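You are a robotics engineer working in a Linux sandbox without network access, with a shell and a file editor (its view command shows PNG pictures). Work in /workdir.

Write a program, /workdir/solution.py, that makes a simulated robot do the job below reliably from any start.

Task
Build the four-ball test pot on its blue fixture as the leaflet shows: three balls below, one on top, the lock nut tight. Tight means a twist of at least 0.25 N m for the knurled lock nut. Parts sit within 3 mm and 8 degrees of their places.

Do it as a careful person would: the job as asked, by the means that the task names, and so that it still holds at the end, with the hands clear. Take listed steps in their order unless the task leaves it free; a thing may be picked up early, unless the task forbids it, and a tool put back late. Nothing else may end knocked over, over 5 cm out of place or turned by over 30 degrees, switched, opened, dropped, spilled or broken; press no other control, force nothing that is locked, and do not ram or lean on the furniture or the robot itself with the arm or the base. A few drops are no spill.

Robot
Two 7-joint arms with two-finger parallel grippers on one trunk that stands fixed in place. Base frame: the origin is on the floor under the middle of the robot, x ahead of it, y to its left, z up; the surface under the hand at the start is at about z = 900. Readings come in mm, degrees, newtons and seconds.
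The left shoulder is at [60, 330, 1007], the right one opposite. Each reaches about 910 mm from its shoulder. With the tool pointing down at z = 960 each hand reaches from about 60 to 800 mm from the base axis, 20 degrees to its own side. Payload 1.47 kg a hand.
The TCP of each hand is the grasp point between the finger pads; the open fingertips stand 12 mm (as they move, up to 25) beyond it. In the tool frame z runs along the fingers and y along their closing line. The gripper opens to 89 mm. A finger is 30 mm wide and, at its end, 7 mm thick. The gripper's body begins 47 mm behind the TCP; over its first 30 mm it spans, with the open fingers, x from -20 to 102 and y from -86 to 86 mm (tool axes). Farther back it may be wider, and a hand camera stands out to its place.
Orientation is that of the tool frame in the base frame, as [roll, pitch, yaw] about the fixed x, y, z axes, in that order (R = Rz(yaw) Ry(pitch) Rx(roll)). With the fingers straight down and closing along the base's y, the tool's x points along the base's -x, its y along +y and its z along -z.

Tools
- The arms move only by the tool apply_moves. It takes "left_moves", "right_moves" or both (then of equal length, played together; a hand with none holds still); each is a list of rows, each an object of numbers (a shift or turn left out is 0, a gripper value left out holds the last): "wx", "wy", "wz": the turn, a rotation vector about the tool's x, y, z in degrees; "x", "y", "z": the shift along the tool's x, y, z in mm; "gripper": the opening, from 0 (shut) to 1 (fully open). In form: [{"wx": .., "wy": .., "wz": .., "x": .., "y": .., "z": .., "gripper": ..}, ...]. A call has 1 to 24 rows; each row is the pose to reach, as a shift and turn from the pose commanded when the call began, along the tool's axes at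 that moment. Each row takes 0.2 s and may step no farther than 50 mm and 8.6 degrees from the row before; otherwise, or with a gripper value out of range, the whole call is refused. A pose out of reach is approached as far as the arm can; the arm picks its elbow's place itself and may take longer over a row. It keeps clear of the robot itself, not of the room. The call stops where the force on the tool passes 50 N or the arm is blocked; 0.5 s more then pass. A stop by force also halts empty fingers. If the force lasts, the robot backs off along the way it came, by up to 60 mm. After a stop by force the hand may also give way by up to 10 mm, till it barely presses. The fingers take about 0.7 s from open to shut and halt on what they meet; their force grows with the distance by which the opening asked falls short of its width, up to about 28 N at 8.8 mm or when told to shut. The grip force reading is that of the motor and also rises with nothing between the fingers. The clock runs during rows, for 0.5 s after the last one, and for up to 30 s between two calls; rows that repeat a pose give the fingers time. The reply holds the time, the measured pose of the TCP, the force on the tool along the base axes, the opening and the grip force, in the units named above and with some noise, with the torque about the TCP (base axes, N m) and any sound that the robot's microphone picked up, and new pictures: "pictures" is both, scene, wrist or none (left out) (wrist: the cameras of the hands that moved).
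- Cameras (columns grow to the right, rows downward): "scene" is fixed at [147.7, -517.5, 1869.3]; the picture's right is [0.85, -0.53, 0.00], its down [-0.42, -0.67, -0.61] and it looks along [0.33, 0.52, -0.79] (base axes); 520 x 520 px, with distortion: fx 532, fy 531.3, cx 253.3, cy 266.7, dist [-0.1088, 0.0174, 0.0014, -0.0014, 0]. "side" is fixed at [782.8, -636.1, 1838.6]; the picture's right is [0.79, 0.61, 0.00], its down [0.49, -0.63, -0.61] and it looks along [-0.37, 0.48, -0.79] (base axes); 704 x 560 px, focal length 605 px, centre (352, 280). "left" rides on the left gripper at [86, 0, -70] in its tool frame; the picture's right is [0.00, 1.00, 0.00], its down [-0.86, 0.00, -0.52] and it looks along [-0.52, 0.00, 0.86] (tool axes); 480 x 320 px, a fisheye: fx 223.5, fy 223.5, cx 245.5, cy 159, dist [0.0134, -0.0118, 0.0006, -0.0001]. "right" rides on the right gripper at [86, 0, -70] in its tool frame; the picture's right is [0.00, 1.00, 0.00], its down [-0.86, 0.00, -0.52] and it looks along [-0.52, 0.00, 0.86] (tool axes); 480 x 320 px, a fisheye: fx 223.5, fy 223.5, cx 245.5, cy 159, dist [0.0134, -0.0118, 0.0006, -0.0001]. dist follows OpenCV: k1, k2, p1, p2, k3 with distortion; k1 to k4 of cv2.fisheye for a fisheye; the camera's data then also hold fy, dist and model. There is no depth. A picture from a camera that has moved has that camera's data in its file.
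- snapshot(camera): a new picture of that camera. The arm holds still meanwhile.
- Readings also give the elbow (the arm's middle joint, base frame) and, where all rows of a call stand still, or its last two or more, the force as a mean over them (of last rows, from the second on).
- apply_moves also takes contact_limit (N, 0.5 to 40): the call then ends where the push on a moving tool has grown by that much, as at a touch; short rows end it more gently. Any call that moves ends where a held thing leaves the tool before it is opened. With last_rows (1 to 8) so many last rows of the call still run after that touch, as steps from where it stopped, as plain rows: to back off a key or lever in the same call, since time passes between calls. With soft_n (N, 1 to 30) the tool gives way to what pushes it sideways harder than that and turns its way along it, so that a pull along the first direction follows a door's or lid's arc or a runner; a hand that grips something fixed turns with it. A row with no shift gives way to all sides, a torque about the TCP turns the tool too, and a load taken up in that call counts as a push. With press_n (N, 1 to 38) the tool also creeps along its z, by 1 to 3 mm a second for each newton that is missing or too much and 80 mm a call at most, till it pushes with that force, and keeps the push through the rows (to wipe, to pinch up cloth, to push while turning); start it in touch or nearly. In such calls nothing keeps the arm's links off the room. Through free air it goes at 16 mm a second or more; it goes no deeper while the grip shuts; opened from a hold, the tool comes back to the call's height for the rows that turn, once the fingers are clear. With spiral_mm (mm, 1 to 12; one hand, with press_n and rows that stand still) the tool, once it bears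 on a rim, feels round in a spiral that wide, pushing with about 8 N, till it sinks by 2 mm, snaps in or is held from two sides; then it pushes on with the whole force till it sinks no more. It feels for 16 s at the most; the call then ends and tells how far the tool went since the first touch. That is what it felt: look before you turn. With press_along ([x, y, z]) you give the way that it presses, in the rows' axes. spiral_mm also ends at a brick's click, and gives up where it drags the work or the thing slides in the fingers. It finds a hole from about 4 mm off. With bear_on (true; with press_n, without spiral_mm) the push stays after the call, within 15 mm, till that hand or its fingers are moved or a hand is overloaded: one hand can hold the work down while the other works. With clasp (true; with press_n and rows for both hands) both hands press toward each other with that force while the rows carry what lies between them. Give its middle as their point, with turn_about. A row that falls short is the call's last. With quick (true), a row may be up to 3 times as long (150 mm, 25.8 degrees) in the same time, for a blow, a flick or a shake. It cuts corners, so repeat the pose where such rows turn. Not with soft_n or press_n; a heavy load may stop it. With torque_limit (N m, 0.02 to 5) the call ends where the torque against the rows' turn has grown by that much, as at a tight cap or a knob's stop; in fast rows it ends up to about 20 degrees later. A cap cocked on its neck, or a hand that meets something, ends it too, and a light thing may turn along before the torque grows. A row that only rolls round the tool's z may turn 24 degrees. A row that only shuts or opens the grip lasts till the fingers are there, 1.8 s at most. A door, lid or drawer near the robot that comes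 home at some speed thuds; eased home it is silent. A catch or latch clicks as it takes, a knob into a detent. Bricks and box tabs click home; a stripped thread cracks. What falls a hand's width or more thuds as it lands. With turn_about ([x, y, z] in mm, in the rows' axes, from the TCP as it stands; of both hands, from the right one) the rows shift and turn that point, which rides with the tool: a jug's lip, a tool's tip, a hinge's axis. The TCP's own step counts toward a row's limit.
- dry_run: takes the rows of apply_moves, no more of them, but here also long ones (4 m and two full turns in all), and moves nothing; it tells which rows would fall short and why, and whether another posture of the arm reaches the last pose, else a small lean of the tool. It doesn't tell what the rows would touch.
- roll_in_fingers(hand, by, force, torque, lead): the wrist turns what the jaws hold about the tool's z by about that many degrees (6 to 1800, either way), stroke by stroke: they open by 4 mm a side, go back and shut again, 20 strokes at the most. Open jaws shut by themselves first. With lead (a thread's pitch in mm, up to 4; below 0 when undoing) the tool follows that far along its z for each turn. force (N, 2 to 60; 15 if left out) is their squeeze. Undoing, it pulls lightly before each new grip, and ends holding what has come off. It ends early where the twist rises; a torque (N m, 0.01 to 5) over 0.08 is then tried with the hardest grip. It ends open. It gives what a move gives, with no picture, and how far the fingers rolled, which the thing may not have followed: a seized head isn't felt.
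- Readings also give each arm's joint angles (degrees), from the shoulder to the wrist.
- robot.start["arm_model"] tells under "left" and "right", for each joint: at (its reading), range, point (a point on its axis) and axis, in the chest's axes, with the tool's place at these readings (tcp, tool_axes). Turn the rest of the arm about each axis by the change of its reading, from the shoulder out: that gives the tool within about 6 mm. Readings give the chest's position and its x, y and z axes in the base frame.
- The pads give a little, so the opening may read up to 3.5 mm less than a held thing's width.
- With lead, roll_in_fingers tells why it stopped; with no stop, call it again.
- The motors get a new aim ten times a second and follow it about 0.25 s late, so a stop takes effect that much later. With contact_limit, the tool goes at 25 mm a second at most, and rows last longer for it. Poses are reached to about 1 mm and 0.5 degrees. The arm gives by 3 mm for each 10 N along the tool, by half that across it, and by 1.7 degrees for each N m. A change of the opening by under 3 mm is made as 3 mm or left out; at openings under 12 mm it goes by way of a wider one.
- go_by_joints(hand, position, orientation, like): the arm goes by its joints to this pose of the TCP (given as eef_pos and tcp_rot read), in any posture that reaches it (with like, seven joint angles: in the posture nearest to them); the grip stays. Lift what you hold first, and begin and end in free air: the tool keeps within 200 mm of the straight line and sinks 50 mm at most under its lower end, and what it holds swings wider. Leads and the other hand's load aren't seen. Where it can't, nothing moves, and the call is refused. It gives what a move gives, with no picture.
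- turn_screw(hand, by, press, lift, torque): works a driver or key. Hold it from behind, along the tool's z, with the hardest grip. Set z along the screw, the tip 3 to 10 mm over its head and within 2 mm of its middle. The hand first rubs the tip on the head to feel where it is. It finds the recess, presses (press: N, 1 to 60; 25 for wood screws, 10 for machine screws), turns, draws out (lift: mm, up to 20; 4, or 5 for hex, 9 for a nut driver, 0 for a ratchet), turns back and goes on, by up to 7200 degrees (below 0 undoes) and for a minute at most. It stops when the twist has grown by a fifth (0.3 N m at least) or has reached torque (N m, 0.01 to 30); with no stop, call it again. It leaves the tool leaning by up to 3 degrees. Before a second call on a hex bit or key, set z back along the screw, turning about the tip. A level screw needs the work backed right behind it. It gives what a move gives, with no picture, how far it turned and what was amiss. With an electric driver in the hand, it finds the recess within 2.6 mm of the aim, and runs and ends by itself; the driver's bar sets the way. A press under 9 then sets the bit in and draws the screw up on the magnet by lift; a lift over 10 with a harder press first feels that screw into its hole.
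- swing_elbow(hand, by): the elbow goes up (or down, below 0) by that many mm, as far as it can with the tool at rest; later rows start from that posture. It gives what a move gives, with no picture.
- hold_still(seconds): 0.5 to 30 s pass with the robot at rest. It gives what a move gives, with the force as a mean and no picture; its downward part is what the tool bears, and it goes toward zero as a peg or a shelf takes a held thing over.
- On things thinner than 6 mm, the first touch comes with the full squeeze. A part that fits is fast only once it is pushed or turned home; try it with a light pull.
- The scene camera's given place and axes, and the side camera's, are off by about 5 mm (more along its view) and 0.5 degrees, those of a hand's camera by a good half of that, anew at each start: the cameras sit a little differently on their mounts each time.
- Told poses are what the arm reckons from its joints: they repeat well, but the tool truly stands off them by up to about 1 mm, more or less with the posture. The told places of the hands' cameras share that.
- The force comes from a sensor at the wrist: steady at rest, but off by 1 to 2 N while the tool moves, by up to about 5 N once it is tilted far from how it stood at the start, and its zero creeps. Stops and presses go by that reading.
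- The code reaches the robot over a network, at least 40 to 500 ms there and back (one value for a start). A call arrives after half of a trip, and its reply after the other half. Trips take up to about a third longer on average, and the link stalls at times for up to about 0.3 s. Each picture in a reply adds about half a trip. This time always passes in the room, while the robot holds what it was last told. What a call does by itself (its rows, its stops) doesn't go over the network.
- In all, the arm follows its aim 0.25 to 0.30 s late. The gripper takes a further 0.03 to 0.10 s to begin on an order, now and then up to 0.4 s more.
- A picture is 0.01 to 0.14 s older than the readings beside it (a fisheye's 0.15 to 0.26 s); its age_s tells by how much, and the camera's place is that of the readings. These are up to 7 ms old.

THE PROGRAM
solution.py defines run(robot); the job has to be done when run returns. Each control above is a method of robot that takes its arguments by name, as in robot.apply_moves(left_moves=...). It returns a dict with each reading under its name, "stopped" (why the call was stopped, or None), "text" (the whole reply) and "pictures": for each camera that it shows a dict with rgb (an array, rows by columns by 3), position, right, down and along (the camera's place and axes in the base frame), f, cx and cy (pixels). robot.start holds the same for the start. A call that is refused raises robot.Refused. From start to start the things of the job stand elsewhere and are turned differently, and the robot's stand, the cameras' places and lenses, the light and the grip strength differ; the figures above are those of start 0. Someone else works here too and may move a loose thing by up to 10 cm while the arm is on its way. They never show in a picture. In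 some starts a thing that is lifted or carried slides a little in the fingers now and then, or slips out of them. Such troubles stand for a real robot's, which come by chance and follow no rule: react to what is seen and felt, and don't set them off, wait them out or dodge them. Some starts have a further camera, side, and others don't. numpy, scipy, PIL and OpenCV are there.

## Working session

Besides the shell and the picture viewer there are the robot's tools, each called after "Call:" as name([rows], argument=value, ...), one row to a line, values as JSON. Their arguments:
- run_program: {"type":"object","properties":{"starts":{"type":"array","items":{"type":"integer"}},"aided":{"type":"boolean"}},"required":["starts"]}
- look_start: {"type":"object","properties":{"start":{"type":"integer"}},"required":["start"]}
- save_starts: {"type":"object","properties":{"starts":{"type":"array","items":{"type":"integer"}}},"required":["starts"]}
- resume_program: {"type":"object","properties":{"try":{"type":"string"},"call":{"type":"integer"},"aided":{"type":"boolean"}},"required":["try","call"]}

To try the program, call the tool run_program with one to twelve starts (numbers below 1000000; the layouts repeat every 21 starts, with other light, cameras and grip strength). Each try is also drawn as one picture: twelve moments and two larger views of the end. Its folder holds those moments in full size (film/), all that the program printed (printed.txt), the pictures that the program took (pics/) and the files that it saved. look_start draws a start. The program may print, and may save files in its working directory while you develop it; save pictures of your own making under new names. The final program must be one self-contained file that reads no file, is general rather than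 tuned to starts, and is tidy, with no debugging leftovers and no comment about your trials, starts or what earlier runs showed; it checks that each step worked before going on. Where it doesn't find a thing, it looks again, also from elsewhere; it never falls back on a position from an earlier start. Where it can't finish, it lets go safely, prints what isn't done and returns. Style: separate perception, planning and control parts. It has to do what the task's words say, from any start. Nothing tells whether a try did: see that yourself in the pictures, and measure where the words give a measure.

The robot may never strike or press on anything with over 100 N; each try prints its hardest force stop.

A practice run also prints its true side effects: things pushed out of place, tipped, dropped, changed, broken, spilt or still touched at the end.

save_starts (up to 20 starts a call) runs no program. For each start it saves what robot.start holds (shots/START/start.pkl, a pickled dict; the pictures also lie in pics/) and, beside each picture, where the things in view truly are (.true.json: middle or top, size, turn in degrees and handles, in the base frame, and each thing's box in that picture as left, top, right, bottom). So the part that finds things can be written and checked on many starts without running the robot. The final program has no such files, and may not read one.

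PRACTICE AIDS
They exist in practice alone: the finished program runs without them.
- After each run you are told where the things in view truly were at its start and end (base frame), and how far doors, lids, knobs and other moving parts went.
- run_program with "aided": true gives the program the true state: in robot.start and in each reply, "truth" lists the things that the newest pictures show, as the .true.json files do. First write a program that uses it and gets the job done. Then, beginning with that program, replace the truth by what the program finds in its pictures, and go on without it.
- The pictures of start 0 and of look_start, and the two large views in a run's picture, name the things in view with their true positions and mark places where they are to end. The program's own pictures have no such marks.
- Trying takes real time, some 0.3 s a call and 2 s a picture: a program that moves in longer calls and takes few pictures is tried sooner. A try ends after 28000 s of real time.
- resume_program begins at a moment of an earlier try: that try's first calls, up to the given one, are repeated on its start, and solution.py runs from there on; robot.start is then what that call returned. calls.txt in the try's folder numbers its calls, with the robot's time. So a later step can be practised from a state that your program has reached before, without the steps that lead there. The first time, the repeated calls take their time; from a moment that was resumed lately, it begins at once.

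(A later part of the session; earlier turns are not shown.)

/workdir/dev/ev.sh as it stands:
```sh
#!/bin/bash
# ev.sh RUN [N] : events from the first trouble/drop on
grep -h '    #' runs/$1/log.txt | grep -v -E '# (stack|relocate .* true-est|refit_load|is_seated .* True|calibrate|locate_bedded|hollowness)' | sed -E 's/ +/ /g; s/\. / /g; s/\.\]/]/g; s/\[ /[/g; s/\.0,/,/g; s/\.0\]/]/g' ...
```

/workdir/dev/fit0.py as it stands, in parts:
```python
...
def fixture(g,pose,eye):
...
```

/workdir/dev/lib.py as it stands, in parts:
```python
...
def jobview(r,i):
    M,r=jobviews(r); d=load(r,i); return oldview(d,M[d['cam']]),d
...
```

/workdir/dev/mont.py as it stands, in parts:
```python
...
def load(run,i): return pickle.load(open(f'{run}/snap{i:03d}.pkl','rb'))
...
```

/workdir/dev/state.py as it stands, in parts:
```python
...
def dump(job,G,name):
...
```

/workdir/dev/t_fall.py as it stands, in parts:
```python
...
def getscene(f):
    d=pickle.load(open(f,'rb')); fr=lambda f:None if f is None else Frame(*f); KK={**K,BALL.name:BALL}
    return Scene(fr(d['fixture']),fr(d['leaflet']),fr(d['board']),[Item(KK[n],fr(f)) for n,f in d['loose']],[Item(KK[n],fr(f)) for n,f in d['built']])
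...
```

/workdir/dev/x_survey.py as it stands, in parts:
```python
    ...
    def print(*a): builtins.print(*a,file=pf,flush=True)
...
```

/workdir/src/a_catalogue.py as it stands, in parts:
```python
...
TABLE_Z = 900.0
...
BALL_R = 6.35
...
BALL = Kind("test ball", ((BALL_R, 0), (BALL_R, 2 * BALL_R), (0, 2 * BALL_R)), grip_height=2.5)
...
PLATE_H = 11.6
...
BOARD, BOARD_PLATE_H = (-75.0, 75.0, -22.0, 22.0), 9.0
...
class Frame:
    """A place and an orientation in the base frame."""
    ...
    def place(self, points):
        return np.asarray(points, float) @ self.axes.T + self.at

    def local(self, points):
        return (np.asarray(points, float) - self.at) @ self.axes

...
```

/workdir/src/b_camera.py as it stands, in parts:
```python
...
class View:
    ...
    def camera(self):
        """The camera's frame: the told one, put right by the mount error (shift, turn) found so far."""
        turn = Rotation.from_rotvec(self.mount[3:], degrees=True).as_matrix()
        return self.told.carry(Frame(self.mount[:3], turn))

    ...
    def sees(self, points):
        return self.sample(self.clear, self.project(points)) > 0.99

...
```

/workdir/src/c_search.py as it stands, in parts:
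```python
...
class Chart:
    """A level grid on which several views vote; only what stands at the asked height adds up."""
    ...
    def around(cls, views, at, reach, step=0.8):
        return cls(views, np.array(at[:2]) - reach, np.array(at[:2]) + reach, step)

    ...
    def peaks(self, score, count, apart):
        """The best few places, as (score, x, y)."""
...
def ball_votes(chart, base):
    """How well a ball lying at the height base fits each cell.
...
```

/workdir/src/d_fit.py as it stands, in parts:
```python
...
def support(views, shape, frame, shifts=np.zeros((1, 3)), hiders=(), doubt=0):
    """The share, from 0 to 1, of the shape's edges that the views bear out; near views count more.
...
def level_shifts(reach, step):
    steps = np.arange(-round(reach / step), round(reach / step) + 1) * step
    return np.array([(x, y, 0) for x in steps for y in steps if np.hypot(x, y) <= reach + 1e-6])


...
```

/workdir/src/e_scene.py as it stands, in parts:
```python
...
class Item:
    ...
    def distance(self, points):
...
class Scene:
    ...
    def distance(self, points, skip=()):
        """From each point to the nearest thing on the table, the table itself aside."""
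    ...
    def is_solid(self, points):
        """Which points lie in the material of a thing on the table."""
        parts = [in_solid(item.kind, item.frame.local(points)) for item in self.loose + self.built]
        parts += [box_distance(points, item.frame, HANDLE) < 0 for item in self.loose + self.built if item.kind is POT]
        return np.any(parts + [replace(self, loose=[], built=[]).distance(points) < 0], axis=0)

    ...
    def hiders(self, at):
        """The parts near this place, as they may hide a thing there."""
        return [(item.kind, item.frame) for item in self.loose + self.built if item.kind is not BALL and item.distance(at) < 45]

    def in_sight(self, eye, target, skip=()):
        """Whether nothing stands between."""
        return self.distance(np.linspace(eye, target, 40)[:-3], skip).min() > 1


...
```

Call:
run_program(starts=[200,201,202,203])

```text
start 200: the program ran to its end; ended at 577 s after 277 calls; force stops 0; side effects: none; picture: runs/027_start200/film.png
truly, at the start (base frame, mm): bronze thrust disc middle [665.0, 4.0, 904.0], turned 20.0 degrees; steel ball pot middle [619.0, 484.0, 916.0], turned 40.0 degrees; black ball cup middle [629.0, 268.0, 906.0], turned -35.0 degrees; steel test ball middle [476.0, -183.0, 906.0], turned 162.0 degrees; steel test ball middle [671.0, -134.0, 906.0], turned 12.0 degrees; steel test ball middle [547.0, 237.0, 906.0], turned -121.0 degrees; steel test ball middle [560.0, -30.0, 906.0], turned -139.0 degrees; brass clamp ring middle [434.0, 246.0, 905.0], turned 172.0 degrees; black ball chuck middle [491.0, 85.0, 923.0], turned -172.0 degrees; green splash collar middle [766.0, 0.0, 906.0], turned -11.0 degrees; knurled lock nut middle [846.0, -17.0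, 918.0], turned 89.0 degrees; ball board middle [490.0, -50.0, 908.0], turned -90.0 degrees
truly, at the end (base frame, mm): bronze thrust disc middle [590.0, 170.0, 916.0], turned 31.0 degrees; steel ball pot middle [590.0, 137.0, 937.0], turned -90.0 degrees; black ball cup middle [591.0, 170.0, 953.0], turned -46.0 degrees; steel test ball middle [598.0, 168.0, 957.0], turned -173.0 degrees; steel test ball middle [591.0, 170.0, 967.0], turned 40.0 degrees; steel test ball middle [586.0, 165.0, 957.0], turned -73.0 degrees; steel test ball middle [589.0, 177.0, 957.0], turned -126.0 degrees; brass clamp ring middle [591.0, 170.0, 960.0], turned 162.0 degrees; black ball chuck middle [588.0, 170.0, 992.0], turned -159.0 degrees; green splash collar middle [591.0, 170.0, 976.0], turned 18.0 degrees; knurled lock nut middle [590.0, 170.0, 962.0], turned 90.0 degrees; pressure gauge middle [495.0, 730.0, 930.0], turned -90.0 degrees
The test pot is built and its lock nut is tight.

start 201: the program ran to its end; ended at 551 s after 262 calls; force stops 0; side effects: none; picture: runs/027_start201/film.png
truly, at the start (base frame, mm): bronze thrust disc middle [494.0, 33.0, 904.0], turned 160.0 degrees; steel ball pot middle [547.0, 265.0, 916.0], turned 48.0 degrees; black ball cup middle [646.0, 356.0, 906.0], turned 1.0 degrees; steel test ball middle [430.0, -141.0, 906.0], turned -174.0 degrees; steel test ball middle [396.0, 87.0, 906.0], turned 163.0 degrees; steel test ball middle [554.0, -167.0, 906.0], turned 175.0 degrees; steel test ball middle [614.0, -216.0, 906.0], turned 162.0 degrees; brass clamp ring middle [553.0, -243.0, 905.0], turned 49.0 degrees; black ball chuck middle [703.0, 76.0, 923.0], turned 129.0 degrees; green splash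 collar middle [582.0, -63.0, 906.0], turned -25.0 degrees; knurled lock nut middle [728.0, -80.0, 918.0], turned -164.0 degrees; ball board middle [490.0, -100.0, 908.0], turned -90.0 degrees
truly, at the end (base frame, mm): bronze thrust disc middle [590.0, 120.0, 916.0], turned 170.0 degrees; steel ball pot middle [590.0, 88.0, 937.0], turned -90.0 degrees; black ball cup middle [590.0, 120.0, 953.0], turned -22.0 degrees; steel test ball middle [586.0, 126.0, 957.0], turned 171.0 degrees; steel test ball middle [597.0, 121.0, 957.0], turned -164.0 degrees; steel test ball middle [590.0, 120.0, 967.0], turned -177.0 degrees; brass clamp ring middle [590.0, 120.0, 960.0], turned 71.0 degrees; black ball chuck middle [591.0, 120.0, 992.0], turned 129.0 degrees; green splash collar middle [591.0, 120.0, 976.0], turned -10.0 degrees; knurled lock nut middle [590.0, 120.0, 962.0], turned -146.0 degrees; pressure gauge middle [495.0, 680.0, 930.0], turned -90.0 degrees; peg board middle [495.0, 750.0, 911.0], turned -90.0 degrees
Trouble: the ball pot is not where it was.
The test pot is built and its lock nut is tight.

start 202: the program ran to its end; ended at 516 s after 264 calls; force stops 0; side effects: none; picture: runs/027_start202/film.png
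truly, at the start (base frame, mm): bronze thrust disc middle [510.0, 86.0, 904.0], turned 13.0 degrees; steel ball pot middle [671.0, 151.0, 916.0], turned 58.0 degrees; black ball cup middle [489.0, -46.0, 906.0], turned 80.0 degrees; steel test ball middle [460.0, -329.0, 906.0], turned 146.0 degrees; steel test ball middle [652.0, -383.0, 906.0], turned -110.0 degrees; steel test ball middle [756.0, -278.0, 906.0], turned -21.0 degrees; steel test ball middle [710.0, -132.0, 906.0], turned -115.0 degrees; brass clamp ring middle [700.0, -307.0, 905.0], turned -86.0 degrees; black ball chuck middle [599.0, -434.0, 923.0], turned 4.0 degrees; green splash collar middle [826.0, -217.0, 906.0], turned 125.0 degrees; knurled lock nut middle [407.0, -101.0, 918.0], turned -9.0 degrees; ball board middle [540.0, -250.0, 908.0], turned -90.0 degrees
truly, at the end (base frame, mm): bronze thrust disc middle [640.0, -30.0, 916.0], turned 9.0 degrees; steel ball pot middle [640.0, -63.0, 937.0], turned -90.0 degrees; black ball cup middle [640.0, -30.0, 953.0], turned 44.0 degrees; steel test ball middle [638.0, -23.0, 957.0], turned 143.0 degrees; steel test ball middle [636.0, -35.0, 957.0], turned -107.0 degrees; steel test ball middle [641.0, -30.0, 967.0], turned -6.0 degrees; steel test ball middle [648.0, -31.0, 957.0], turned -129.0 degrees; brass clamp ring middle [641.0, -30.0, 960.0], turned -71.0 degrees; black ball chuck middle [639.0, -30.0, 992.0], turned 42.0 degrees; green splash collar middle [640.0, -30.0, 976.0], turned 137.0 degrees; knurled lock nut middle [640.0, -30.0, 962.0], turned -16.0 degrees; ball board middle [540.0, -250.0, 908.0], turned -90.0 degrees
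The test pot is built and its lock nut is tight.

start 203: the program ran to its end; ended at 635 s after 322 calls; force stops 0; side effects: none; picture: runs/027_start203/film.png
truly, at the start (base frame, mm): bronze thrust disc middle [560.0, 235.0, 904.0], turned -10.0 degrees; steel ball pot middle [641.0, 131.0, 916.0], turned 139.0 degrees; black ball cup middle [409.0, -1.0, 906.0], turned 124.0 degrees; steel test ball middle [809.0, -239.0, 906.0], turned -56.0 degrees; steel test ball middle [680.0, -174.0, 906.0], turned -129.0 degrees; steel test ball middle [634.0, -219.0, 906.0], turned -158.0 degrees; steel test ball middle [506.0, -383.0, 906.0], turned 32.0 degrees; brass clamp ring middle [477.0, -181.0, 905.0], turned 169.0 degrees; black ball chuck middle [661.0, -289.0, 923.0], turned 95.0 degrees; green splash collar middle [728.0, -90.0, 906.0], turned 142.0 degrees; knurled lock nut middle [499.0, -47.0, 918.0], turned -169.0 degrees; ball board middle [540.0, -250.0, 908.0], turned -90.0 degrees
truly, at the end (base frame, mm): bronze thrust disc middle [640.0, -30.0, 916.0], turned -31.0 degrees; steel ball pot middle [640.0, -62.0, 937.0], turned -90.0 degrees; black ball cup middle [640.0, -29.0, 953.0], turned 132.0 degrees; steel test ball middle [636.0, -36.0, 957.0], turned -101.0 degrees; steel test ball middle [637.0, -23.0, 957.0], turned -124.0 degrees; brass clamp ring middle [640.0, -30.0, 960.0], turned 167.0 degrees; black ball chuck middle [640.0, -29.0, 992.0], turned 118.0 degrees; green splash collar middle [640.0, -30.0, 976.0], turned 149.0 degrees; knurled lock nut middle [640.0, -30.0, 962.0], turned -174.0 degrees; pressure gauge middle [545.0, 530.0, 930.0], turned -90.0 degrees; peg board middle [545.0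, 600.0, 911.0], turned -90.0 degrees; ball board middle [540.0, -250.0, 908.0], turned -90.0 degrees
Trouble: the clamp ring has slipped from the fingers.
Trouble: the lock nut has slipped from the fingers.
The test pot is built and its lock nut is tight.
```

```bash
cd /workdir && cp solution.py safe_solution_v1.py && dev/ev.sh 026_start106 36 | cut -c1-190; cat dev/spy.py dev/t_fall.py dev/lib.py dev/state.py
```

```text
 # TODO {1, 2, 5, 6, 7}
@0/0 c0
 # locate_parts disc[654 196] collar[429 -19] cup[413 313] ring[750 38] nut[662 114] pot[567 225] chuck[670 -163]
 # locate_balls 0.85[630 -103 900] 0.81[458 -91 900] 0.74[447 54 900] 0.70[399 -248 900] 0.23[596 576 900] 0.22[390 316 900]
@1/1 c61
 # DROP ball pot left 40
 # TROUBLE the ball pot was dropped [588.8 34.2 994.4]
@2/1 c73
 # is_seated ball pot False
 # TROUBLE the ball pot is not in its place [590.13 20.16 899.97]
@1/0 c75
 # locate_parts nut[662 115] pot[577 99]
 # fit_fallen ball pot near [577 99 924] s0.33 mid [577.19 98.93 915.8 ] T0 true [566, 67, 921]T5
 # fit_fallen ball pot near [557 99 910] s0.32 mid [576.56 98.3 915.8 ] T0 true [566, 67, 921]T5
 # fit_fallen ball pot near [661 95 944] s0.14 mid [657.22 79.13 941.8 ] T0 true [566, 67, 921]T5
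 # fit_fallen ball pot near [657 75 944] s0.14 mid [657.31 78.11 941.8 ] T0 true [566, 67, 921]T5
 # fit_fallen ball pot near [681 99 944] s0.13 mid [669.82 89.49 941.8 ] T0 true [566, 67, 921]T5
 # fit_fallen ball pot near [577 99 916] s0.29 mid [577.3 97.29 917.64] T6 true [566, 67, 921]T5
 # AROUND [590.13 20.16 899.97] snaps 25 33 | disc[590,20,916]T0 pot[566,67,921]T5 ball[459,-92,906]T0 ball[448,52,906]T0 ball[630,-102,906]T0 ring[750,39,905]T0 collar[430,-19,906]T0 nut[66
@2/2 c112
 # DROP ball cup left 72
 # TROUBLE the ball cup was dropped [565.4 60.9 1010.8]
@2/1 c123
 # locate_parts collar[430 -18] nut[661 115] cup[519 51]
 # fit_fallen ball cup near [520 48 910] s0.41 mid [518.96 50.49 905.75] T180 true [519, 50, 906]T180
 # fit_fallen ball cup near [516 68 910] s0.41 mid [518.96 50.49 905.75] T180 true [519, 50, 906]T180
 # fit_fallen ball cup near [440 -16 924] s0.13 mid [439.58 -23.38 917.75] T180 true [519, 50, 906]T180
 # fit_fallen ball cup near [544 52 924] s0.15 mid [526.44 50.81 919.04] T31 true [519, 50, 906]T180
 # fit_fallen ball cup near [528 28 910] s0.15 mid [519.33 43.01 905.75] T180 true [519, 50, 906]T180
 # fit_fallen ball cup near [519 50 906] s0.40 mid [518.79 50.47 905.75] T180 true [519, 50, 906]T180
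 # AROUND [565.4 60.9 1010.8] snaps 38 46 | disc[590,20,916]T0 pot[590,-12,937]T0 cup[519,50,906]T180 ball[459,-92,906]T0 ball[448,52,906]T0 ball[630,-102,906]T0 ring[750,39,905]T0 collar[43
@2/1 c141
 # plan_any_grasp ball cup T180 left az-15 lean50->-40.0 gap52 cost110
@2/1 c153
 # locate_parts 
 # fit_fallen ball cup near [496 141 910] s0.35 mid [500.13 141.75 916.63] T91 true [500, 142, 918]T90
from rec import Rec
import builtins,traceback,pickle
_TN={'thrust disc':'bronze thrust disc','ball pot':'steel ball pot','ball cup':'black ball cup','clamp ring':'brass clamp ring','lock nut':'knurled lock nut','splash collar':'green splash collar','ball chuck':'black ball chuck','test ball':'steel test ball'}
def _spy(robot):
    def note(*a): robot.log.write('    # '+' '.join(map(str,a))+'\n'); robot.log.flush()
    def truth(kind,at):
        ts=[t for t in (robot.last_truth or []) if t['name']==_TN[kind.name]]
        if not ts: return ''
        def foot(t): return np.array(t['centre'])-(0,0,round(kind.height)/2)-(32.5*toward(t['yaw']) if kind is POT else 0)
        t=min(ts,key=lambda t:np.linalg.norm(foot(t)-at)); return f"true-est {foot(t)-at} tilt {t['tilt']}"+(f" yaw {t['yaw']}" if kind is POT else '')
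    G=globals()
    def wrapf(name,fmt):
        f=G[name]
        def g(*a,**k):
            r=f(*a,**k); note(name,fmt(a,r)); return r
        G[name]=g
    wrapf('relocate',lambda a,r:f"{a[1].kind.name} {a[1].frame.at} -> "+('None' if r is None else f"{r.at} yaw {r.yaw:.1f} "+truth(a[1].kind,r.at)))
    wrapf('refit_load',lambda a,r:f"{a[1].kind.name} {a[1].hold.at} -> "+('None' if r is None else f"{r.hold.at} tilt {a[0].tool.carry(r.hold).tilt:.1f} yaw {a[0].tool.carry(r.hold).yaw:.1f} "+truth(a[1].kind,a[0].tool.place(r.hold.at))))
    wrapf('calibrate',lambda a,r:f"{a[0][0].hand} {r[0]} {r[1].at} {r[1].yaw:.2f}")
    wrapf('locate_parts',lambda a,r:' '.join(f"{i.kind.name.split()[-1]}{i.frame.at[:2].round()}" for i in r))
    wrapf('locate_balls',lambda a,r:' '.join(f"{v:.2f}{i.frame.at.round()}" for v,i in r[:6]))
    wrapf('trio_error',lambda a,r:f'{r:.0f}')
    wrapf('is_seated',lambda a,r:f'{a[1].kind.name} {r}')
    wrapf('locate_chuck',lambda a,r:(f"off {r.middle-a[1]} T{r.frame.tilt:.1f} s{support(a[0],CHUCK,r.frame,hiders=[(NUT,Frame(a[1]-(0,0,25)))])[0]:.2f} " if r else 'None ')+truth(CHUCK,a[1]))
    wrapf('confirm_ball',lambda a,r:f"{a[2].frame.at} -> {r and r.frame.at} "+truth(BALL,a[2].frame.at))
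    wrapf('fit_fallen',lambda a,r:f'{a[2].name} near {a[3].round()} s{r[0]:.2f} mid {r[1].middle} T{r[1].frame.tilt:.0f} true '+' '.join(f"{t['centre']}T{t['tilt']}" for k,t in robot.seen.items() if k[0]==_TN[a[2].name]))
    wrapf('hollowness',lambda a,r:f'{r:.3f}')
    wrapf('locate_bedded',lambda a,r:f'{len(r)}')
    def _g(a,r):
        if not r: return 'None'
        az,l=hand_angles(r.tool(a[2].frame)); return f'{a[2].kind.name} T{a[2].frame.tilt:.0f} {r.hand} az{az:.0f} lean{l:.0f}->{r.load.lean} gap{r.gap:.0f} cost{r.cost:.0f}'
    wrapf('plan_any_grasp',_g)
    init=Trouble.__init__
    def tinit(s,*a): init(s,*a); note('TROUBLE',*a)
    Trouble.__init__=tinit
    look=Arm.look
    def look2(s):
        v=look(s); pickle.dump(s.mount,open(f'mount_{s.hand}.pkl','wb'))
        fx=getattr(robot,'job',None) and robot.job.scene.fixture
        if fx and robot.last_truth and robot.job.scene.built and s.load is None:
            o=[f"{t['name'].split()[-1]}{(np.array(t['centre'])-fx.at).round()}"+(f"T{t['tilt']}" if t['tilt'] else '') for t in robot.last_truth if np.hypot(*(np.array(t['centre'])-fx.at)[:2])<42 and t['name'] in _TN.values()]
            if np.hypot(*(s.tool.at-fx.at)[:2])<110 and s.tool.at[2]<1090: note('stack',' '.join(o))
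        return v
    Arm.look=look2
    return note
from lib import *
import state
K={k.name:k for k in TURNED_PARTS}
def getscene(f):
    d=pickle.load(open(f,'rb')); fr=lambda f:None if f is None else Frame(*f); KK={**K,BALL.name:BALL}
    return Scene(fr(d['fixture']),fr(d['leaflet']),fr(d['board']),[Item(KK[n],fr(f)) for n,f in d['loose']],[Item(KK[n],fr(f)) for n,f in d['built']])
def cases(pat):
    for r in sorted(glob.glob(f'runs/{pat}')):
        for c in pickle.load(open(r+'/cases.pkl','rb')):
            if c['truth']: yield r,c,[jobview(r,i)[0] for i in range(*c['snaps'])],getscene(f"{r}/state{c['call']}.pkl")
def draw(v,kind,f,at=None):
    im=zoom(np.pad(v.rgb.astype(np.uint8),((60,60),(60,60),(0,0))),2.5)
    for p in v.project(f.place(visible_edges(v,kind,f).points)): cv2.circle(im,tuple(((p+60.5)*2.5).astype(int)),1,(255,0,0),-1)
    u,w=((np.clip(v.project(f.place((0,0,kind.height/2)) if at is None else at),0,(479,319))+60)*2.5).astype(int); return im[w-110:w+110,u-110:u+110]
if __name__=='__main__':
    ims=[];lab=[]
    for r,c,V,sc in cases(sys.argv[1]):
        kind=K[c['kind']]; t=c['truth']; t0=time.time(); tc=np.array(t['centre'],float)
        if len(sys.argv)>2 and sys.argv[2] not in kind.name: continue
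        sp=spot_fallen(V,sc,kind,(c['at'][:2]-190,c['at'][:2]+190)); o=[];best=None
        for at in sp:
            near=views_of(V,at,3); s,f=fit_fallen(near,sc,kind,at); f=f.frame; mid=f.place((0,0,kind.height/2))
            o.append(f"[d{np.linalg.norm((at-tc)[:2]):.0f} s{s:.2f} e{np.linalg.norm(mid-tc):.1f} T{f.tilt:.0f}]")
            if best is None or s>best[0]: best=(s,f,near)
        print(r[-2:],kind.name,'T',t['tilt'],' '.join(o),f'{time.time()-t0:.0f}s',flush=True)
        if best: ims.append(draw(best[2][0],kind,best[1])); lab.append(f"{r[-2:]} {t['tilt']} {best[1].tilt:.0f}")
    mont(ims,7,'v/b.png',lab)
import sys,glob,pickle,time,json
sys.path.insert(0,'/workdir/dev')
from mont import mont,load,z as zoom
import numpy as np
np.set_printoptions(suppress=True,linewidth=200,precision=2)
for _f in sorted(glob.glob('/workdir/src/*.py')): exec(compile(open(_f).read(),_f,'exec'))
def oldview(d,mount=None):
    return View(d,d['cam'],Frame(np.array(d['tcp']),Rotation.from_euler('xyz',d['rot'],degrees=True).as_matrix()),d['gap'],np.zeros(6) if mount is None else mount)
def runviews(r,mounts=None):
    mounts=mounts or {h:np.zeros(6) for h in HANDS}
    D=[pickle.load(open(f,'rb')) for f in sorted(glob.glob(r+'/snap*.pkl'))]
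    return [oldview(d,mounts[d['cam']]) for d in D if d['cam'] in HANDS],D
import re,os
def calviews(r):
    f=r+'/notes.txt' if os.path.exists(r+'/notes.txt') else r+'/printed.txt'
    cal=[np.array(m.split(),float) for m in re.findall(r'cal \d+ \[(.*?)\]',open(f).read())]
    V,D=runviews(r,dict(zip(HANDS,cal)))
    th={}
    for d in D:
        for t in d['truth'] or []: th[(t['name'],tuple(np.round(t['centre'])))]=t
    return V,D,list(th.values())
def jobviews(r):
    r='/workdir/runs/'+r if not r.startswith(('runs','/')) else r
    M={h:(pickle.load(open(f'{r}/mount_{h}.pkl','rb')) if os.path.exists(f'{r}/mount_{h}.pkl') else np.zeros(6)) for h in HANDS}
    return M,r
def jobview(r,i):
    M,r=jobviews(r); d=load(r,i); return oldview(d,M[d['cam']]),d
def snapmap(r):
    return {int(a):int(b) for a,b in re.findall(r'^(\d+) snap \w #(\d+)',open(jobviews(r)[1]+'/log.txt').read(),re.M)}
# saving / restoring the job's state for resume_program (development only)
import pickle,numpy as np
def dump(job,G,name):
    fr=lambda f: None if f is None else (f.at,f.axes)
    it=lambda i:(i.kind.name,fr(i.frame))
    s=job.scene
    pickle.dump(dict(mounts={h:a.mount for h,a in job.arms.items()},axes={h:a.aim.axes for h,a in job.arms.items()},
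        loads={h:a.load and (a.load.kind.name,fr(a.load.hold),a.load.lean) for h,a in job.arms.items()},
        fixtures={h:fr(f) for h,f in job.fixtures.items()},parked=job.parked,fixture=fr(s.fixture),leaflet=fr(s.leaflet),board=fr(s.board),
        checked=job.checked,doubts=job.doubts,bedded=[fr(f) for f in job.bedded],turned=job.turned,hand=job.arm.hand,sweeps=job.sweeps,unsteady=[k.name for k in job.unsteady],failures=[fr(f) for f in s.failures],
        loose=[it(i) for i in s.loose],built=[it(i) for i in s.built]),open(name,'wb'))
def restore(job,G,name):
    d=pickle.load(open(name,'rb')); F=G['Frame']; K={k.name:k for k in G['TURNED_PARTS']+(G['BALL'],)}
    fr=lambda f: None if f is None else F(*f)
    it=lambda i:G['Item'](K[i[0]],fr(i[1]))
    for h,a in job.arms.items():
        a.mount[:]=d['mounts'][h]; a.aim=F(a.tool.at,d['axes'][h])
        if d['loads'][h]: a.load=G['Load'](K[d['loads'][h][0]],fr(d['loads'][h][1]),(d['loads'][h]+(0,))[2])
    job.fixtures={h:fr(f) for h,f in d['fixtures'].items()}; job.parked=d['parked']
    s=job.scene; s.fixture,s.leaflet,s.board=fr(d['fixture']),fr(d['leaflet']),fr(d['board'])
    s.loose=[it(i) for i in d['loose']]; s.built=[it(i) for i in d['built']]
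    job.checked,job.doubts,job.turned,job.sweeps=d['checked'],d['doubts'],d['turned'],d['sweeps']; job.bedded=[fr(f) for f in d['bedded']]; job.arm=job.arms[d['hand']]
    job.unsteady={K[n] for n in d.get('unsteady',[])}; s.failures=[fr(f) for f in d.get('failures',[])]
```

```bash
cd /workdir && dev/ev.sh 026_start104 400 | grep -v fit_fallen | grep -n -E 'DROP|confirm|locate_balls|TROUBLE|^@' | head -50 | cut -c1-200; ls runs/026_start104 | grep state | tr '\n' ' ' | cut -c1-400
```

```text
2:@0/0 c0
4: # locate_balls 0.82[639 -44 900] 0.70[766 -138 900] 0.58[495 -66 900] 0.54[454 74 900] 0.30[218 64 900] 0.27[600 178 900]
5:@0/0 c45
6: # DROP thrust disc left 65
7: # TROUBLE the thrust disc was dropped [602.3 55.9 980 ]
8:@0/0 c55
11:@4/4 c138
12: # DROP test ball left 30
13: # TROUBLE the test ball was dropped [643.6 65.9 1019.7]
14:@5/4 c150
15: # TROUBLE a ball is missing from the cup [640.54 69.23 900.04]
16:@4/3 c152
18: # locate_balls 0.70[640 -41 912] 0.38[702 109 900] 0.24[810 67 900] 0.23[591 118 900] 0.23[690 118 900] 0.22[591 91 900]
19: # locate_balls 0.56[636 -43 912] 0.45[603 97 912] 0.27[522 -109 909] 0.27[521 -90 909] 0.23[521 -152 909] 0.22[522 -125 909]
20: # confirm_ball [640.47 -40.77 911.6 ] -> [636.47 -42.77 911.6 ] true-est [-1.47 -2.23 -12.1 ] tilt 0
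22:@4/3 c170
24: # TROUBLE the fingers did not get the test ball [638.8 -41 939.5]
25:@4/3 c177
27: # locate_balls 0.56[640 -45 912] 0.33[610 80 912] 0.32[689 112 900] 0.28[514 -142 900] 0.27[514 -176 900] 0.26[514 -102 900]
28: # locate_balls 0.58[636 -46 912] 0.46[610 79 912] 0.36[613 98 912] 0.24[522 -89 909] 0.21[523 -104 909] 0.20[522 -115 909]
29: # confirm_ball [640.47 -44.77 911.6 ] -> [636.47 -45.77 911.6 ] true-est [-1.47 1.77 -12.1 ] tilt 0
31:@4/3 c195
33: # TROUBLE the fingers did not get the test ball [634.5 -50.1 940 ]
34:@4/3 c202
36: # locate_balls 0.61[640 -45 912] 0.44[657 95 912] 0.36[690 111 900] 0.27[690 41 900] 0.26[520 -170 909] 0.26[514 -130 900]
37: # locate_balls 0.61[638 -44 912] 0.39[608 72 912] 0.38[613 98 912] 0.23[523 -87 909] 0.22[605 -20 912] 0.21[522 -103 909]
38: # confirm_ball [640.47 -44.77 911.6 ] -> [638.47 -43.77 911.6 ] true-est [-1.47 1.77 -12.1 ] tilt 0
40:@4/3 c220
42: # TROUBLE the fingers did not get the test ball [639.3 -41.2 939.7]
43:@4/3 c226
45: # locate_balls 0.62[640 -45 912] 0.34[691 110 900] 0.32[622 94 912] 0.27[514 -205 900] 0.27[521 -102 909] 0.26[514 -139 900]
46: # locate_balls 0.58[636 -47 912] 0.43[613 97 912] 0.24[522 -89 909] 0.22[522 -109 909] 0.21[605 -20 912] 0.19[611 1 912]
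47: # confirm_ball [640.47 -44.77 911.6 ] -> [636.47 -46.77 911.6 ] true-est [-1.47 1.77 -12.1 ] tilt 0
49:@4/3 c244
51: # TROUBLE the fingers did not get the test ball [648 -54.5 940.2]
52:@4/3 c251
54: # locate_balls 0.52[640 -42 912] 0.37[651 100 912] 0.30[634 104 912] 0.28[514 -156 900] 0.27[514 -108 900] 0.27[521 -148 909]
55: # locate_balls 0.56[636 -47 912] 0.40[614 97 912] 0.24[523 -86 909] 0.22[522 -101 909] 0.20[605 -20 912] 0.20[522 -113 909]
56: # confirm_ball [640.47 -41.77 911.6 ] -> [636.47 -46.77 911.6 ] true-est [-1.47 -1.23 -12.1 ] tilt 0
58:@4/3 c269
60: # TROUBLE the fingers did not get the test ball [640.5 -40.7 939.7]
61:@4/3 c275
63: # locate_balls 0.66[640 -45 912] 0.32[690 110 900] 0.28[514 -110 900] 0.27[514 -173 900] 0.26[514 -136 900] 0.26[521 -126 909]
64: # locate_balls 0.61[637 -45 912] 0.39[609 71 912] 0.38[613 97 912] 0.24[522 -86 909] 0.22[522 -105 909] 0.21[605 -20 912]
65: # confirm_ball [640.47 -44.77 911.6 ] -> [637.47 -44.77 911.6 ] true-est [-1.47 1.77 -12.1 ] tilt 0
67:@4/3 c293
69: # TROUBLE the fingers did not get the test ball [637.4 -46.2 940.5]
70:@4/3 c300
72: # locate_balls 0.62[640 -44 912] 0.33[689 112 900] 0.33[611 82 912] 0.28[514 -147 900] 0.27[520 -196 909] 0.27[514 -101 900]
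73: # locate_balls 0.59[636 -46 912] 0.42[613 97 912] 0.23[522 -87 909] 0.21[522 -108 909] 0.19[611 1 912] 0.19[605 -20 912]
state0.pkl state105.pkl state107.pkl state123.pkl state125.pkl state136.pkl state138.pkl state150.pkl state152.pkl state170.pkl state177.pkl state195.pkl state202.pkl state220.pkl state226.pkl state244.pkl state251.pkl state269.pkl state275.pkl state293.pkl state300.pkl state318.pkl state324.pkl state342.pkl state349.pkl state367.pkl state373.pkl state391.pkl state397.pkl state415.pkl state422.pkl
```

```bash
cd /workdir && for s in 101 102 100; do echo == $s; dev/ev.sh 026_start$s 400 | grep -v fit_fallen | grep -E 'DROP|confirm|locate_balls|TROUBLE|^@|AROUND|plan_any' | awk '/DROP/{p=1} p' | head -${N:-26} | cut -c1-170; done
```

```text
== 101
 # DROP test ball left 136
 # TROUBLE the test ball was dropped [461.5 -43.4 967.1]
@3/3 c108
 # locate_balls 0.83[440 -50 900] 0.79[454 -223 909] 0.41[617 -13 912] 0.40[611 -101 912] 0.23[566 24 900] 0.22[331 -158 909]
 # locate_balls 0.87[439 -49 900] 0.65[552 -61 912] 0.49[608 -92 912] 0.31[622 -34 912] 0.26[633 -100 912] 0.24[553 -99 912]
 # confirm_ball [440 -49.9 900 ] -> [439 -49.4 900 ] true-est [0 -0.1 -0.5] tilt 1
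 # AROUND [461.5 -43.4 967.1] snaps 30 38 | disc[590,-30,916]T0 pot[590,-63,937]T0 cup[590,-30,953]T0 ball[422,-94,906]T0 ball[440,-50,906]T1 ball[450,-227,906]T0
@4/4 c142
 # DROP test ball left 21
 # TROUBLE the test ball was dropped [585.6 -22.8 1019.2]
@5/4 c154
 # TROUBLE a ball is missing from the cup [590.68 -29.61 900.01]
@4/3 c156
 # locate_balls 0.31[328 -152 909] 0.27[650 -186 900] 0.23[604 -348 912] 0.22[409 -256 909] 0.21[618 -353 912] 0.21[671 -174 900]
 # locate_balls 0.30[419 -258 909] 0.27[422 -209 909] 0.22[547 -98 912] 0.16[398 -178 909] 0.15[406 -188 909] 0.15[391 -169 909]
 # confirm_ball [328 -152 909] -> None true-est [122 -75 -9.5] tilt 0
 # locate_balls 0.67[630 -125 912] 0.45[562 -124 912] 0.44[551 -78 912] 0.36[567 -108 912] 0.27[578 -74 912] 0.26[574 -96 912]
 # confirm_ball [650.18 -186.11 900 ] -> None true-est [56.82 32.11 -0.5 ] tilt 0
 # locate_balls 0.51[558 -128 912] 0.22[394 -367 911] 0.19[560 -111 912] 0.17[625 -123 912] 0.16[405 -251 909] 0.15[403 -397 911]
 # confirm_ball [604.12 -347.77 911.6 ] -> None true-est [-154.12 120.77 -12.1 ] tilt 0
 # locate_balls 0.35[556 -108 912] 0.35[605 -95 912] 0.26[552 -125 912] 0.25[338 -146 909] 0.24[354 -134 909] 0.22[603 -58 912]
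 # confirm_ball [409 -256 909] -> None true-est [41 29 -9.5] tilt 0
 # AROUND [590.68 -29.61 900.01] snaps 42 59 | disc[590,-30,916]T0 pot[590,-63,937]T0 cup[590,-30,953]T0 ball[592,-37,957]T124 ball[707,-154,906]T0 chuck[663,-163,923]T0
@5/5 c210
 # DROP test ball left 70
 # TROUBLE the test ball was dropped [577 -59.3 1019.3]
== 102
 # DROP test ball left 17
 # TROUBLE the test ball was dropped [640.6 -37.1 1019.5]
@5/4 c158
 # TROUBLE a ball is missing from the cup [639.94 -29.55 900.05]
@4/3 c160
 # locate_balls 0.26[521 -222 909] 0.24[515 -189 900] 0.24[498 -103 912] 0.24[430 -200 911] 0.23[591 -2 900] 0.23[437 -216 911]
 # locate_balls 0.44[650 -83 912] 0.43[649 -99 912] 0.34[660 -84 912] 0.20[561 -322 909] 0.19[684 -104 912] 0.19[534 -318 909]
 # confirm_ball [521 -222 909] -> None true-est [122 185 41.5] tilt 42
 # locate_balls 0.50[650 -64 912] 0.44[602 -104 912] 0.33[562 -258 909] 0.31[664 -82 912] 0.31[561 -299 909] 0.25[536 -321 909]
 # confirm_ball [514.94 -189.05 900 ] -> None true-est [128.06 152.05 50.5 ] tilt 42
 # locate_balls 0.66[602 1 912] 0.61[650 -61 912] 0.56[651 -89 912] 0.54[651 -78 912] 0.45[681 -3 912] 0.23[605 -99 912]
 # confirm_ball [498.25 -103.39 911.6 ] -> None true-est [144.75 66.39 38.9 ] tilt 42
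 # locate_balls 0.33[677 -91 912] 0.26[558 -188 909] 0.26[559 -210 909] 0.24[600 -124 912] 0.22[559 -222 909] 0.22[559 -257 909]
 # confirm_ball [429.79 -200.49 910.7 ] -> None true-est [213.21 163.49 39.8 ] tilt 42
 # AROUND [639.94 -29.55 900.05] snaps 43 60 | disc[641,-30,916]T0 pot[640,-63,937]T0 cup[640,-30,953]T0 ball[652,59,906]T0 ball[643,-37,957]T42 collar[519,-89,906]T0
@5/5 c212
 # plan_any_grasp test ball T0 right az15 lean20->20.0 gap29 cost25
@5/5 c225
 # DROP test ball left 54
 # TROUBLE the test ball was dropped [620.9 -17.5 1019.4]
@5/4 c235
 # locate_balls 0.82[598 -9 912] 0.23[515 -177 900] 0.23[437 -216 911] 0.21[520 -202 909] 0.21[496 -101 912] 0.21[485 -88 900]
 # locate_balls 0.94[599 -10 912] 0.43[668 -60 912] 0.22[494 -89 912] 0.19[514 -113 912] 0.18[500 -103 912] 0.16[529 -113 912]
 # confirm_ball [597.96 -8.55 911.6 ] -> [598.96 -9.55 911.6 ] true-est [1.04 -1.45 -0.1 ] tilt 1
 # locate_balls 0.59[605 -104 912] 0.50[651 -66 912] 0.37[650 -96 912] 0.31[561 -279 909] 0.23[538 -319 909] 0.22[550 -320 909]
 # confirm_ball [515.4 -177 900 ] -> None true-est [83.6 167 11.5] tilt 1
== 100
 # DROP ball pot left 134
 # TROUBLE the ball pot was dropped [482.6 -59.8 993.7]
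@1/1 c72
 # AROUND [482.6 -59.8 993.7] snaps 24 32 | disc[590,-80,916]T0 pot[489,-31,916]T0 ball[440,-156,906]T0 ball[581,-191,906]T0
@3/3 c121
 # DROP test ball left 138
 # TROUBLE the test ball was dropped [519.8 -187.1 981.9]
@3/3 c131
 # locate_balls 0.90[509 -210 900] 0.65[582 -191 912] 0.49[625 -49 912] 0.24[371 -251 900] 0.24[469 -264 909] 0.24[469 -236 909]
 # locate_balls 0.92[509 -211 900] 0.45[622 -140 912] 0.34[551 -125 912] 0.31[550 -145 912] 0.27[632 -153 912] 0.26[561 -338 909]
 # confirm_ball [508.8 -210.1 900 ] -> [509.3 -211.1 900 ] true-est [1.2 0.1 -0.5] tilt 6
 # AROUND [519.8 -187.1 981.9] snaps 39 47 | disc[590,-80,916]T0 pot[591,-113,937]T0 cup[590,-81,953]T0 ball[440,-156,906]T0 ball[510,-210,906]T6 ball[581,-191,906]T0 rin
@5/5 c177
 # DROP test ball left 1
 # TROUBLE the test ball was dropped [592.7 -83.2 1019.5]
@6/5 c189
@8/8 c241
 # DROP lock nut left 59
 # TROUBLE the lock nut was dropped [607.1 -108.9 1031.7]
@8/7 c253
 # AROUND [607.1 -108.9 1031.7] snaps 60 71 | disc[590,-80,916]T0 pot[590,-113,937]T0 cup[590,-81,953]T0 ball[597,-80,957]T8 ball[586,-87,957]T34 ball[590,-80,968]T5 ball
@8/8 c281
@8/8 c320
 # plan_any_grasp None
 # TROUBLE no hand can take the lock nut [794.77 -85.84 937.24]
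@8/8 c320
```

```bash
cd /workdir && cat dev/rec.py dev/mont.py && grep -n -B6 -m2 'confirm_ball' runs/026_start101/log.txt | cut -c1-150
```

```text
# development recorder: wraps the robot, logs calls and keeps pictures with their readings
import pickle,time
class Rec:
    def __init__(s,robot):
        s._r=robot; s.start=robot.start; s.Refused=robot.Refused; s.n=0; s.calls=0; s.truth=robot.start.get('truth'); s.log=open('log.txt','w'); s.tag=''; s.last=robot.start; s.last_truth=None; s.seen={}
        pickle.dump(robot.start,open('start.pkl','wb'))
    def __getattr__(s,name):
        f=getattr(s._r,name)
        def call(**kw):
            try: r=f(**kw)
            except s.Refused as e:
                s.log.write(f'REFUSED {name} {e}\n'); s.log.flush(); raise
            s.calls+=1; raw=r
            if name=='snapshot': r={**s.last,**r}
            else: s.last=r
            h=kw.get('hand') or kw.get('camera') or ('left' if 'left_moves' in kw else 'right')
            if h not in('left','right'): h='left'
            if r.get('truth'): s.truth=r['truth']
            if name=='snapshot':
                s.last_truth=raw.get('truth')
                for t in s.last_truth or []: s.seen[t['name'],tuple(round(c/4) for c in t['centre'])]=t
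            opts={k:v for k,v in kw.items() if k not in('left_moves','right_moves','hand','camera','like','orientation','position')}
            rows=kw.get(h+'_moves'); note=''
            if rows: note=f"{len(rows)}x"+str({k:round(v,2) for k,v in rows[-1].items() if abs(v)>.005 or k=='gripper'})
            if name=='snapshot':
                d=dict(r['pictures'][kw['camera']]); d.update(cam=kw['camera'],tcp=r[h+'_eef_pos'],rot=r[h+'_tcp_rot'],gap=r[h+'_finger_gap'],truth=r.get('truth'),tag=s.tag,joints=r[h+'_joint angles'])
                pickle.dump(d,open(f'snap{s.n:03d}.pkl','wb')); note=f'#{s.n}'; s.n+=1
            extra={k:v for k,v in r.items() if k not in('text','stopped','clock','truth','pictures') and not k.startswith(('left_','right_','chest')) and 'joints allow' not in k}
            if name=='snapshot': s.log.write(f"{s.calls} snap {h[0]} {note}\n"); s.log.flush(); return raw
            s.log.write(f"{s.calls} {r.get('clock')} {name[:5]} {h[0]} {note} {opts or ''} > {r.get(h+'_eef_pos')} {r.get(h+'_tcp_rot')} g{r.get(h+'_finger_gap')} gf{r.get(h+'_grip_force')} F{r.get(h+'_wrist_force')} M{r.get(h+'_moment')} {r.get('stopped') or ''} {extra or ''} q{[round(a) for a in r.get(h+'_joint angles',[])]}\n"); s.log.flush()
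            return raw
        return call
import cv2,numpy as np,pickle,sys
def load(run,i): return pickle.load(open(f'{run}/snap{i:03d}.pkl','rb'))
def mont(ims,cols,out,labels=None):
    ims=[i.copy() for i in ims]
    h=max(i.shape[0] for i in ims); w=max(i.shape[1] for i in ims)
    rows=(len(ims)+cols-1)//cols
    M=np.zeros((rows*h,cols*w,3),np.uint8)
    for k,i in enumerate(ims):
        if i.ndim==2: i=cv2.cvtColor(i,cv2.COLOR_GRAY2BGR)
        if labels: cv2.putText(i,str(labels[k]),(4,16),0,0.5,(255,0,0),1,cv2.LINE_AA)
        M[k//cols*h:k//cols*h+i.shape[0],k%cols*w:k%cols*w+i.shape[1]]=i
    cv2.imwrite(out,M[:,:,::-1])
def z(a,f): return cv2.resize(np.ascontiguousarray(a),None,fx=f,fy=f,interpolation=cv2.INTER_CUBIC)
157-124 195.9 go_by l   > [434.1, 28.2, 994.8] [180.0, -0.3, -44.8] g88.9 gf0.1 F[-0.3, -0.1, 0.0] M[0.01, -0.06, 0.01]   q[42, 1, -4, 111, 0, 68, -6]
158-125 196.7 apply l 1x{'x': 0.26, 'y': -0.12, 'z': 20.12}  > [434.8, 27.7, 975.3] [180.0, 0.0, -44.9] g88.9 gf0.1 F[-0.4, 0.1, 0.4] M[-0.02, -0.06, 
159-126 snap l #36
160-127 199.9 go_by l   > [361.9, -54.8, 974.7] [179.9, -0.1, 44.9] g88.9 gf0.2 F[-0.2, 0.0, -0.2] M[-0.01, -0.03, 0.01]   q[49, 3, 3, 112, 0, 65, 97]
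161-128 snap l #37
162-    # locate_balls 0.87[439. -49. 900.] 0.65[552. -61. 912.] 0.49[608. -92. 912.] 0.31[622. -34. 912.] 0.26[ 633. -100.  912.] 0.24[553. -99. 912.
163:    # confirm_ball [440.  -49.9 900. ] -> [439.  -49.4 900. ] true-est [ 0.  -0.1 -0.5] tilt 1
--
224-169 snap r #47
225-170 266.5 go_by r   > [249.9, -142.5, 984.0] [-179.8, -0.1, 33.6] g88.9 gf0.1 F[-0.2, 0.1, -0.2] M[-0.01, -0.03, -0.01]   q[43, -42, 1, 150, 1, 73
226-171 snap r #48
227-172 269.9 go_by r   > [317.8, -229.7, 984.2] [-179.9, -0.2, 123.5] g88.9 gf0.1 F[-0.3, 0.1, 0.1] M[-0.02, -0.03, 0.01]   q[21, -40, 0, 148, 0, 72,
228-173 snap r #49
229-    # locate_balls 0.30[ 419. -258.  909.] 0.27[ 422. -209.  909.] 0.22[547. -98. 912.] 0.16[ 398. -178.  909.] 0.15[ 406. -188.  909.] 0.15[ 391.
230:    # confirm_ball [ 328. -152.  909.] -> None true-est [122.  -75.   -9.5] tilt 0
```

```bash
cd /workdir && cat > dev/t_conf.py <<'EOF'
from t_fall import *
def sets(pat):
    for r in sorted(glob.glob(f'runs/{pat}')):
        snaps=[];call=None;n=0;keep=set()
        for l in open(r+'/log.txt'):
            m=re.match(r'\d+ snap \w #(\d+)',l)
            if m: snaps.append(int(m[1]))
            m=re.search(r'ADV .* call (\d+)',l)
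            if m: call=int(m[1])
            m=re.search(r'confirm_ball \[(.*?)\]',l)
            if m and call:
                at=np.array(m[1].split(),float); key=tuple((at//15).astype(int))
                if key in keep: continue
                keep.add(key)
                yield r,snaps[-3:],call,at
def cands(V,sc,area):
    sc=replace(sc,loose=[i for i in sc.loose if i.kind is not BALL])
    decks=[(sc.fixture.place((26,0,0)),90,PLATE_H)]+[(sc.board.at,80,BOARD_PLATE_H)]*bool(sc.board)
    for chart,top in [(Chart(V,*area,1.5),0.)]+[(Chart.around(V,at,re_,1.),t) for at,re_,t in decks]:
        for votes,x,y in chart.peaks(ball_votes(chart,TABLE_Z+top),8,8):
            foot=np.array([x,y,TABLE_Z+top])
            if votes>.25 and (not top or sc.is_solid(foot-(0,0,2))) and sc.distance(foot+np.outer((BALL_R,20),(0,0,1))).min()>BALL_R-2.5: yield votes,foot
if __name__=='__main__':
    out=[]
    for r,S,call,at in sets(sys.argv[1]):
        VD=[jobview(r,i) for i in S]; V=[v for v,_ in VD]; sc=getscene(f'{r}/state{call}.pkl')
        T=np.array([t['centre'] for _,d in VD for t in d['truth'] or [] if t['name']=='steel test ball']+[[0,0,0]],float)
        for votes,foot in cands(V,sc,(at[:2]-60,at[:2]+60)):
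            d=np.linalg.norm(T-foot-(0,0,BALL_R),axis=1).min(); off=np.linalg.norm((foot-at)[:2])
            if off<70:
                out.append(dict(r=r,S=S,call=call,foot=foot,votes=votes,d=d,off=off))
    pickle.dump(out,open('v/conf.pkl','wb')); print(len(out),sum(o['d']<4 for o in out))
EOF
time python3 dev/t_conf.py '026_*'; cat > dev/t_conf2.py <<'EOF'
from t_fall import *
O=pickle.load(open('v/conf.pkl','rb')); rows=[]
for o in O:
    if 4<=o['d']<13: continue
    V=[jobview(o['r'],i)[0] for i in o['S']]; sc=getscene(f"{o['r']}/state{o['call']}.pkl")
    s=support(V,BALL,Frame(o['foot']),level_shifts(2.5,.5),sc.hiders(o['foot'])).max()
    vis=sum(replace(sc,loose=[i for i in sc.loose if i.kind is not BALL]).in_sight(v.camera.at,o['foot']+(0,0,BALL_R)) and v.sees(o['foot']) for v in V)
    rows.append((o['d']<4,o['votes'],s,vis,o['off'],o['r'][-3:],sc.fixture.local(o['foot']).round()))
for t in (True,False):
    print(t)
    for r in sorted([r for r in rows if r[0]==t],key=lambda r:r[1]*r[2]*(1 if t else -1))[:16]: print(f'  v{r[1]:.2f} s{r[2]:.2f} vis{r[3]} off{r[4]:.0f} {r[5]} {r[6]}')
EOF
python3 dev/t_conf2.py
```

```text
269 14
True
  v0.44 s0.31 vis3 off46 101 [ 51. -37.  12.]
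  v0.58 s0.30 vis2 off67 101 [123. 118.  -0.]
  v0.57 s0.34 vis3 off4 101 [ 52. -36.  12.]
  v0.93 s0.25 vis3 off47 101 [  64. -168.   -0.]
  v0.85 s0.29 vis3 off50 101 [ 197. -140.   -0.]
  v0.87 s0.30 vis3 off2 101 [  21. -152.   -0.]
  v0.88 s0.31 vis3 off0 105 [125. -46.   0.]
  v0.94 s0.29 vis3 off2 107 [243.  99.  -0.]
  v0.91 s0.33 vis3 off2 100 [129. -79.  -0.]
  v0.91 s0.34 vis3 off0 105 [123. -17.   0.]
  v0.88 s0.37 vis3 off0 103 [-30. -26.  12.]
  v0.94 s0.37 vis3 off1 102 [-20. -41.  12.]
  v0.93 s0.49 vis3 off2 104 [113.  -0.  -0.]
  v0.92 s0.51 vis3 off3 104 [113.  -1.  -0.]
False
  v0.75 s0.34 vis2 off59 101 [94. 39. 12.]
  v0.67 s0.31 vis2 off65 101 [95. 39. 12.]
  v0.78 s0.25 vis2 off66 101 [92. 37. 12.]
  v0.75 s0.25 vis3 off58 105 [ 69. -34.  12.]
  v0.80 s0.23 vis3 off31 101 [ 68. -35.  12.]
  v0.62 s0.30 vis2 off55 100 [ 92. -40.  12.]
  v0.85 s0.20 vis3 off44 101 [91. 34. 12.]
  v0.67 s0.25 vis3 off55 105 [ 69. -31.  12.]
  v0.60 s0.26 vis2 off57 104 [ 67. -29.  12.]
  v0.67 s0.22 vis3 off44 104 [ 89. -35.  12.]
  v0.60 s0.24 vis3 off68 107 [ 90. -34.  12.]
  v0.65 s0.22 vis3 off54 107 [ 69. -31.  12.]
  v0.50 s0.27 vis2 off62 102 [ 68. -30.  12.]
  v0.50 s0.27 vis3 off59 103 [ 28. -35.  12.]
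  v0.59 s0.22 vis3 off56 102 [ 90. -34.  12.]
  v0.59 s0.22 vis3 off54 104 [ 68. -34.  12.]
real	0m14.454s
user	0m14.133s
sys	0m0.208s
```

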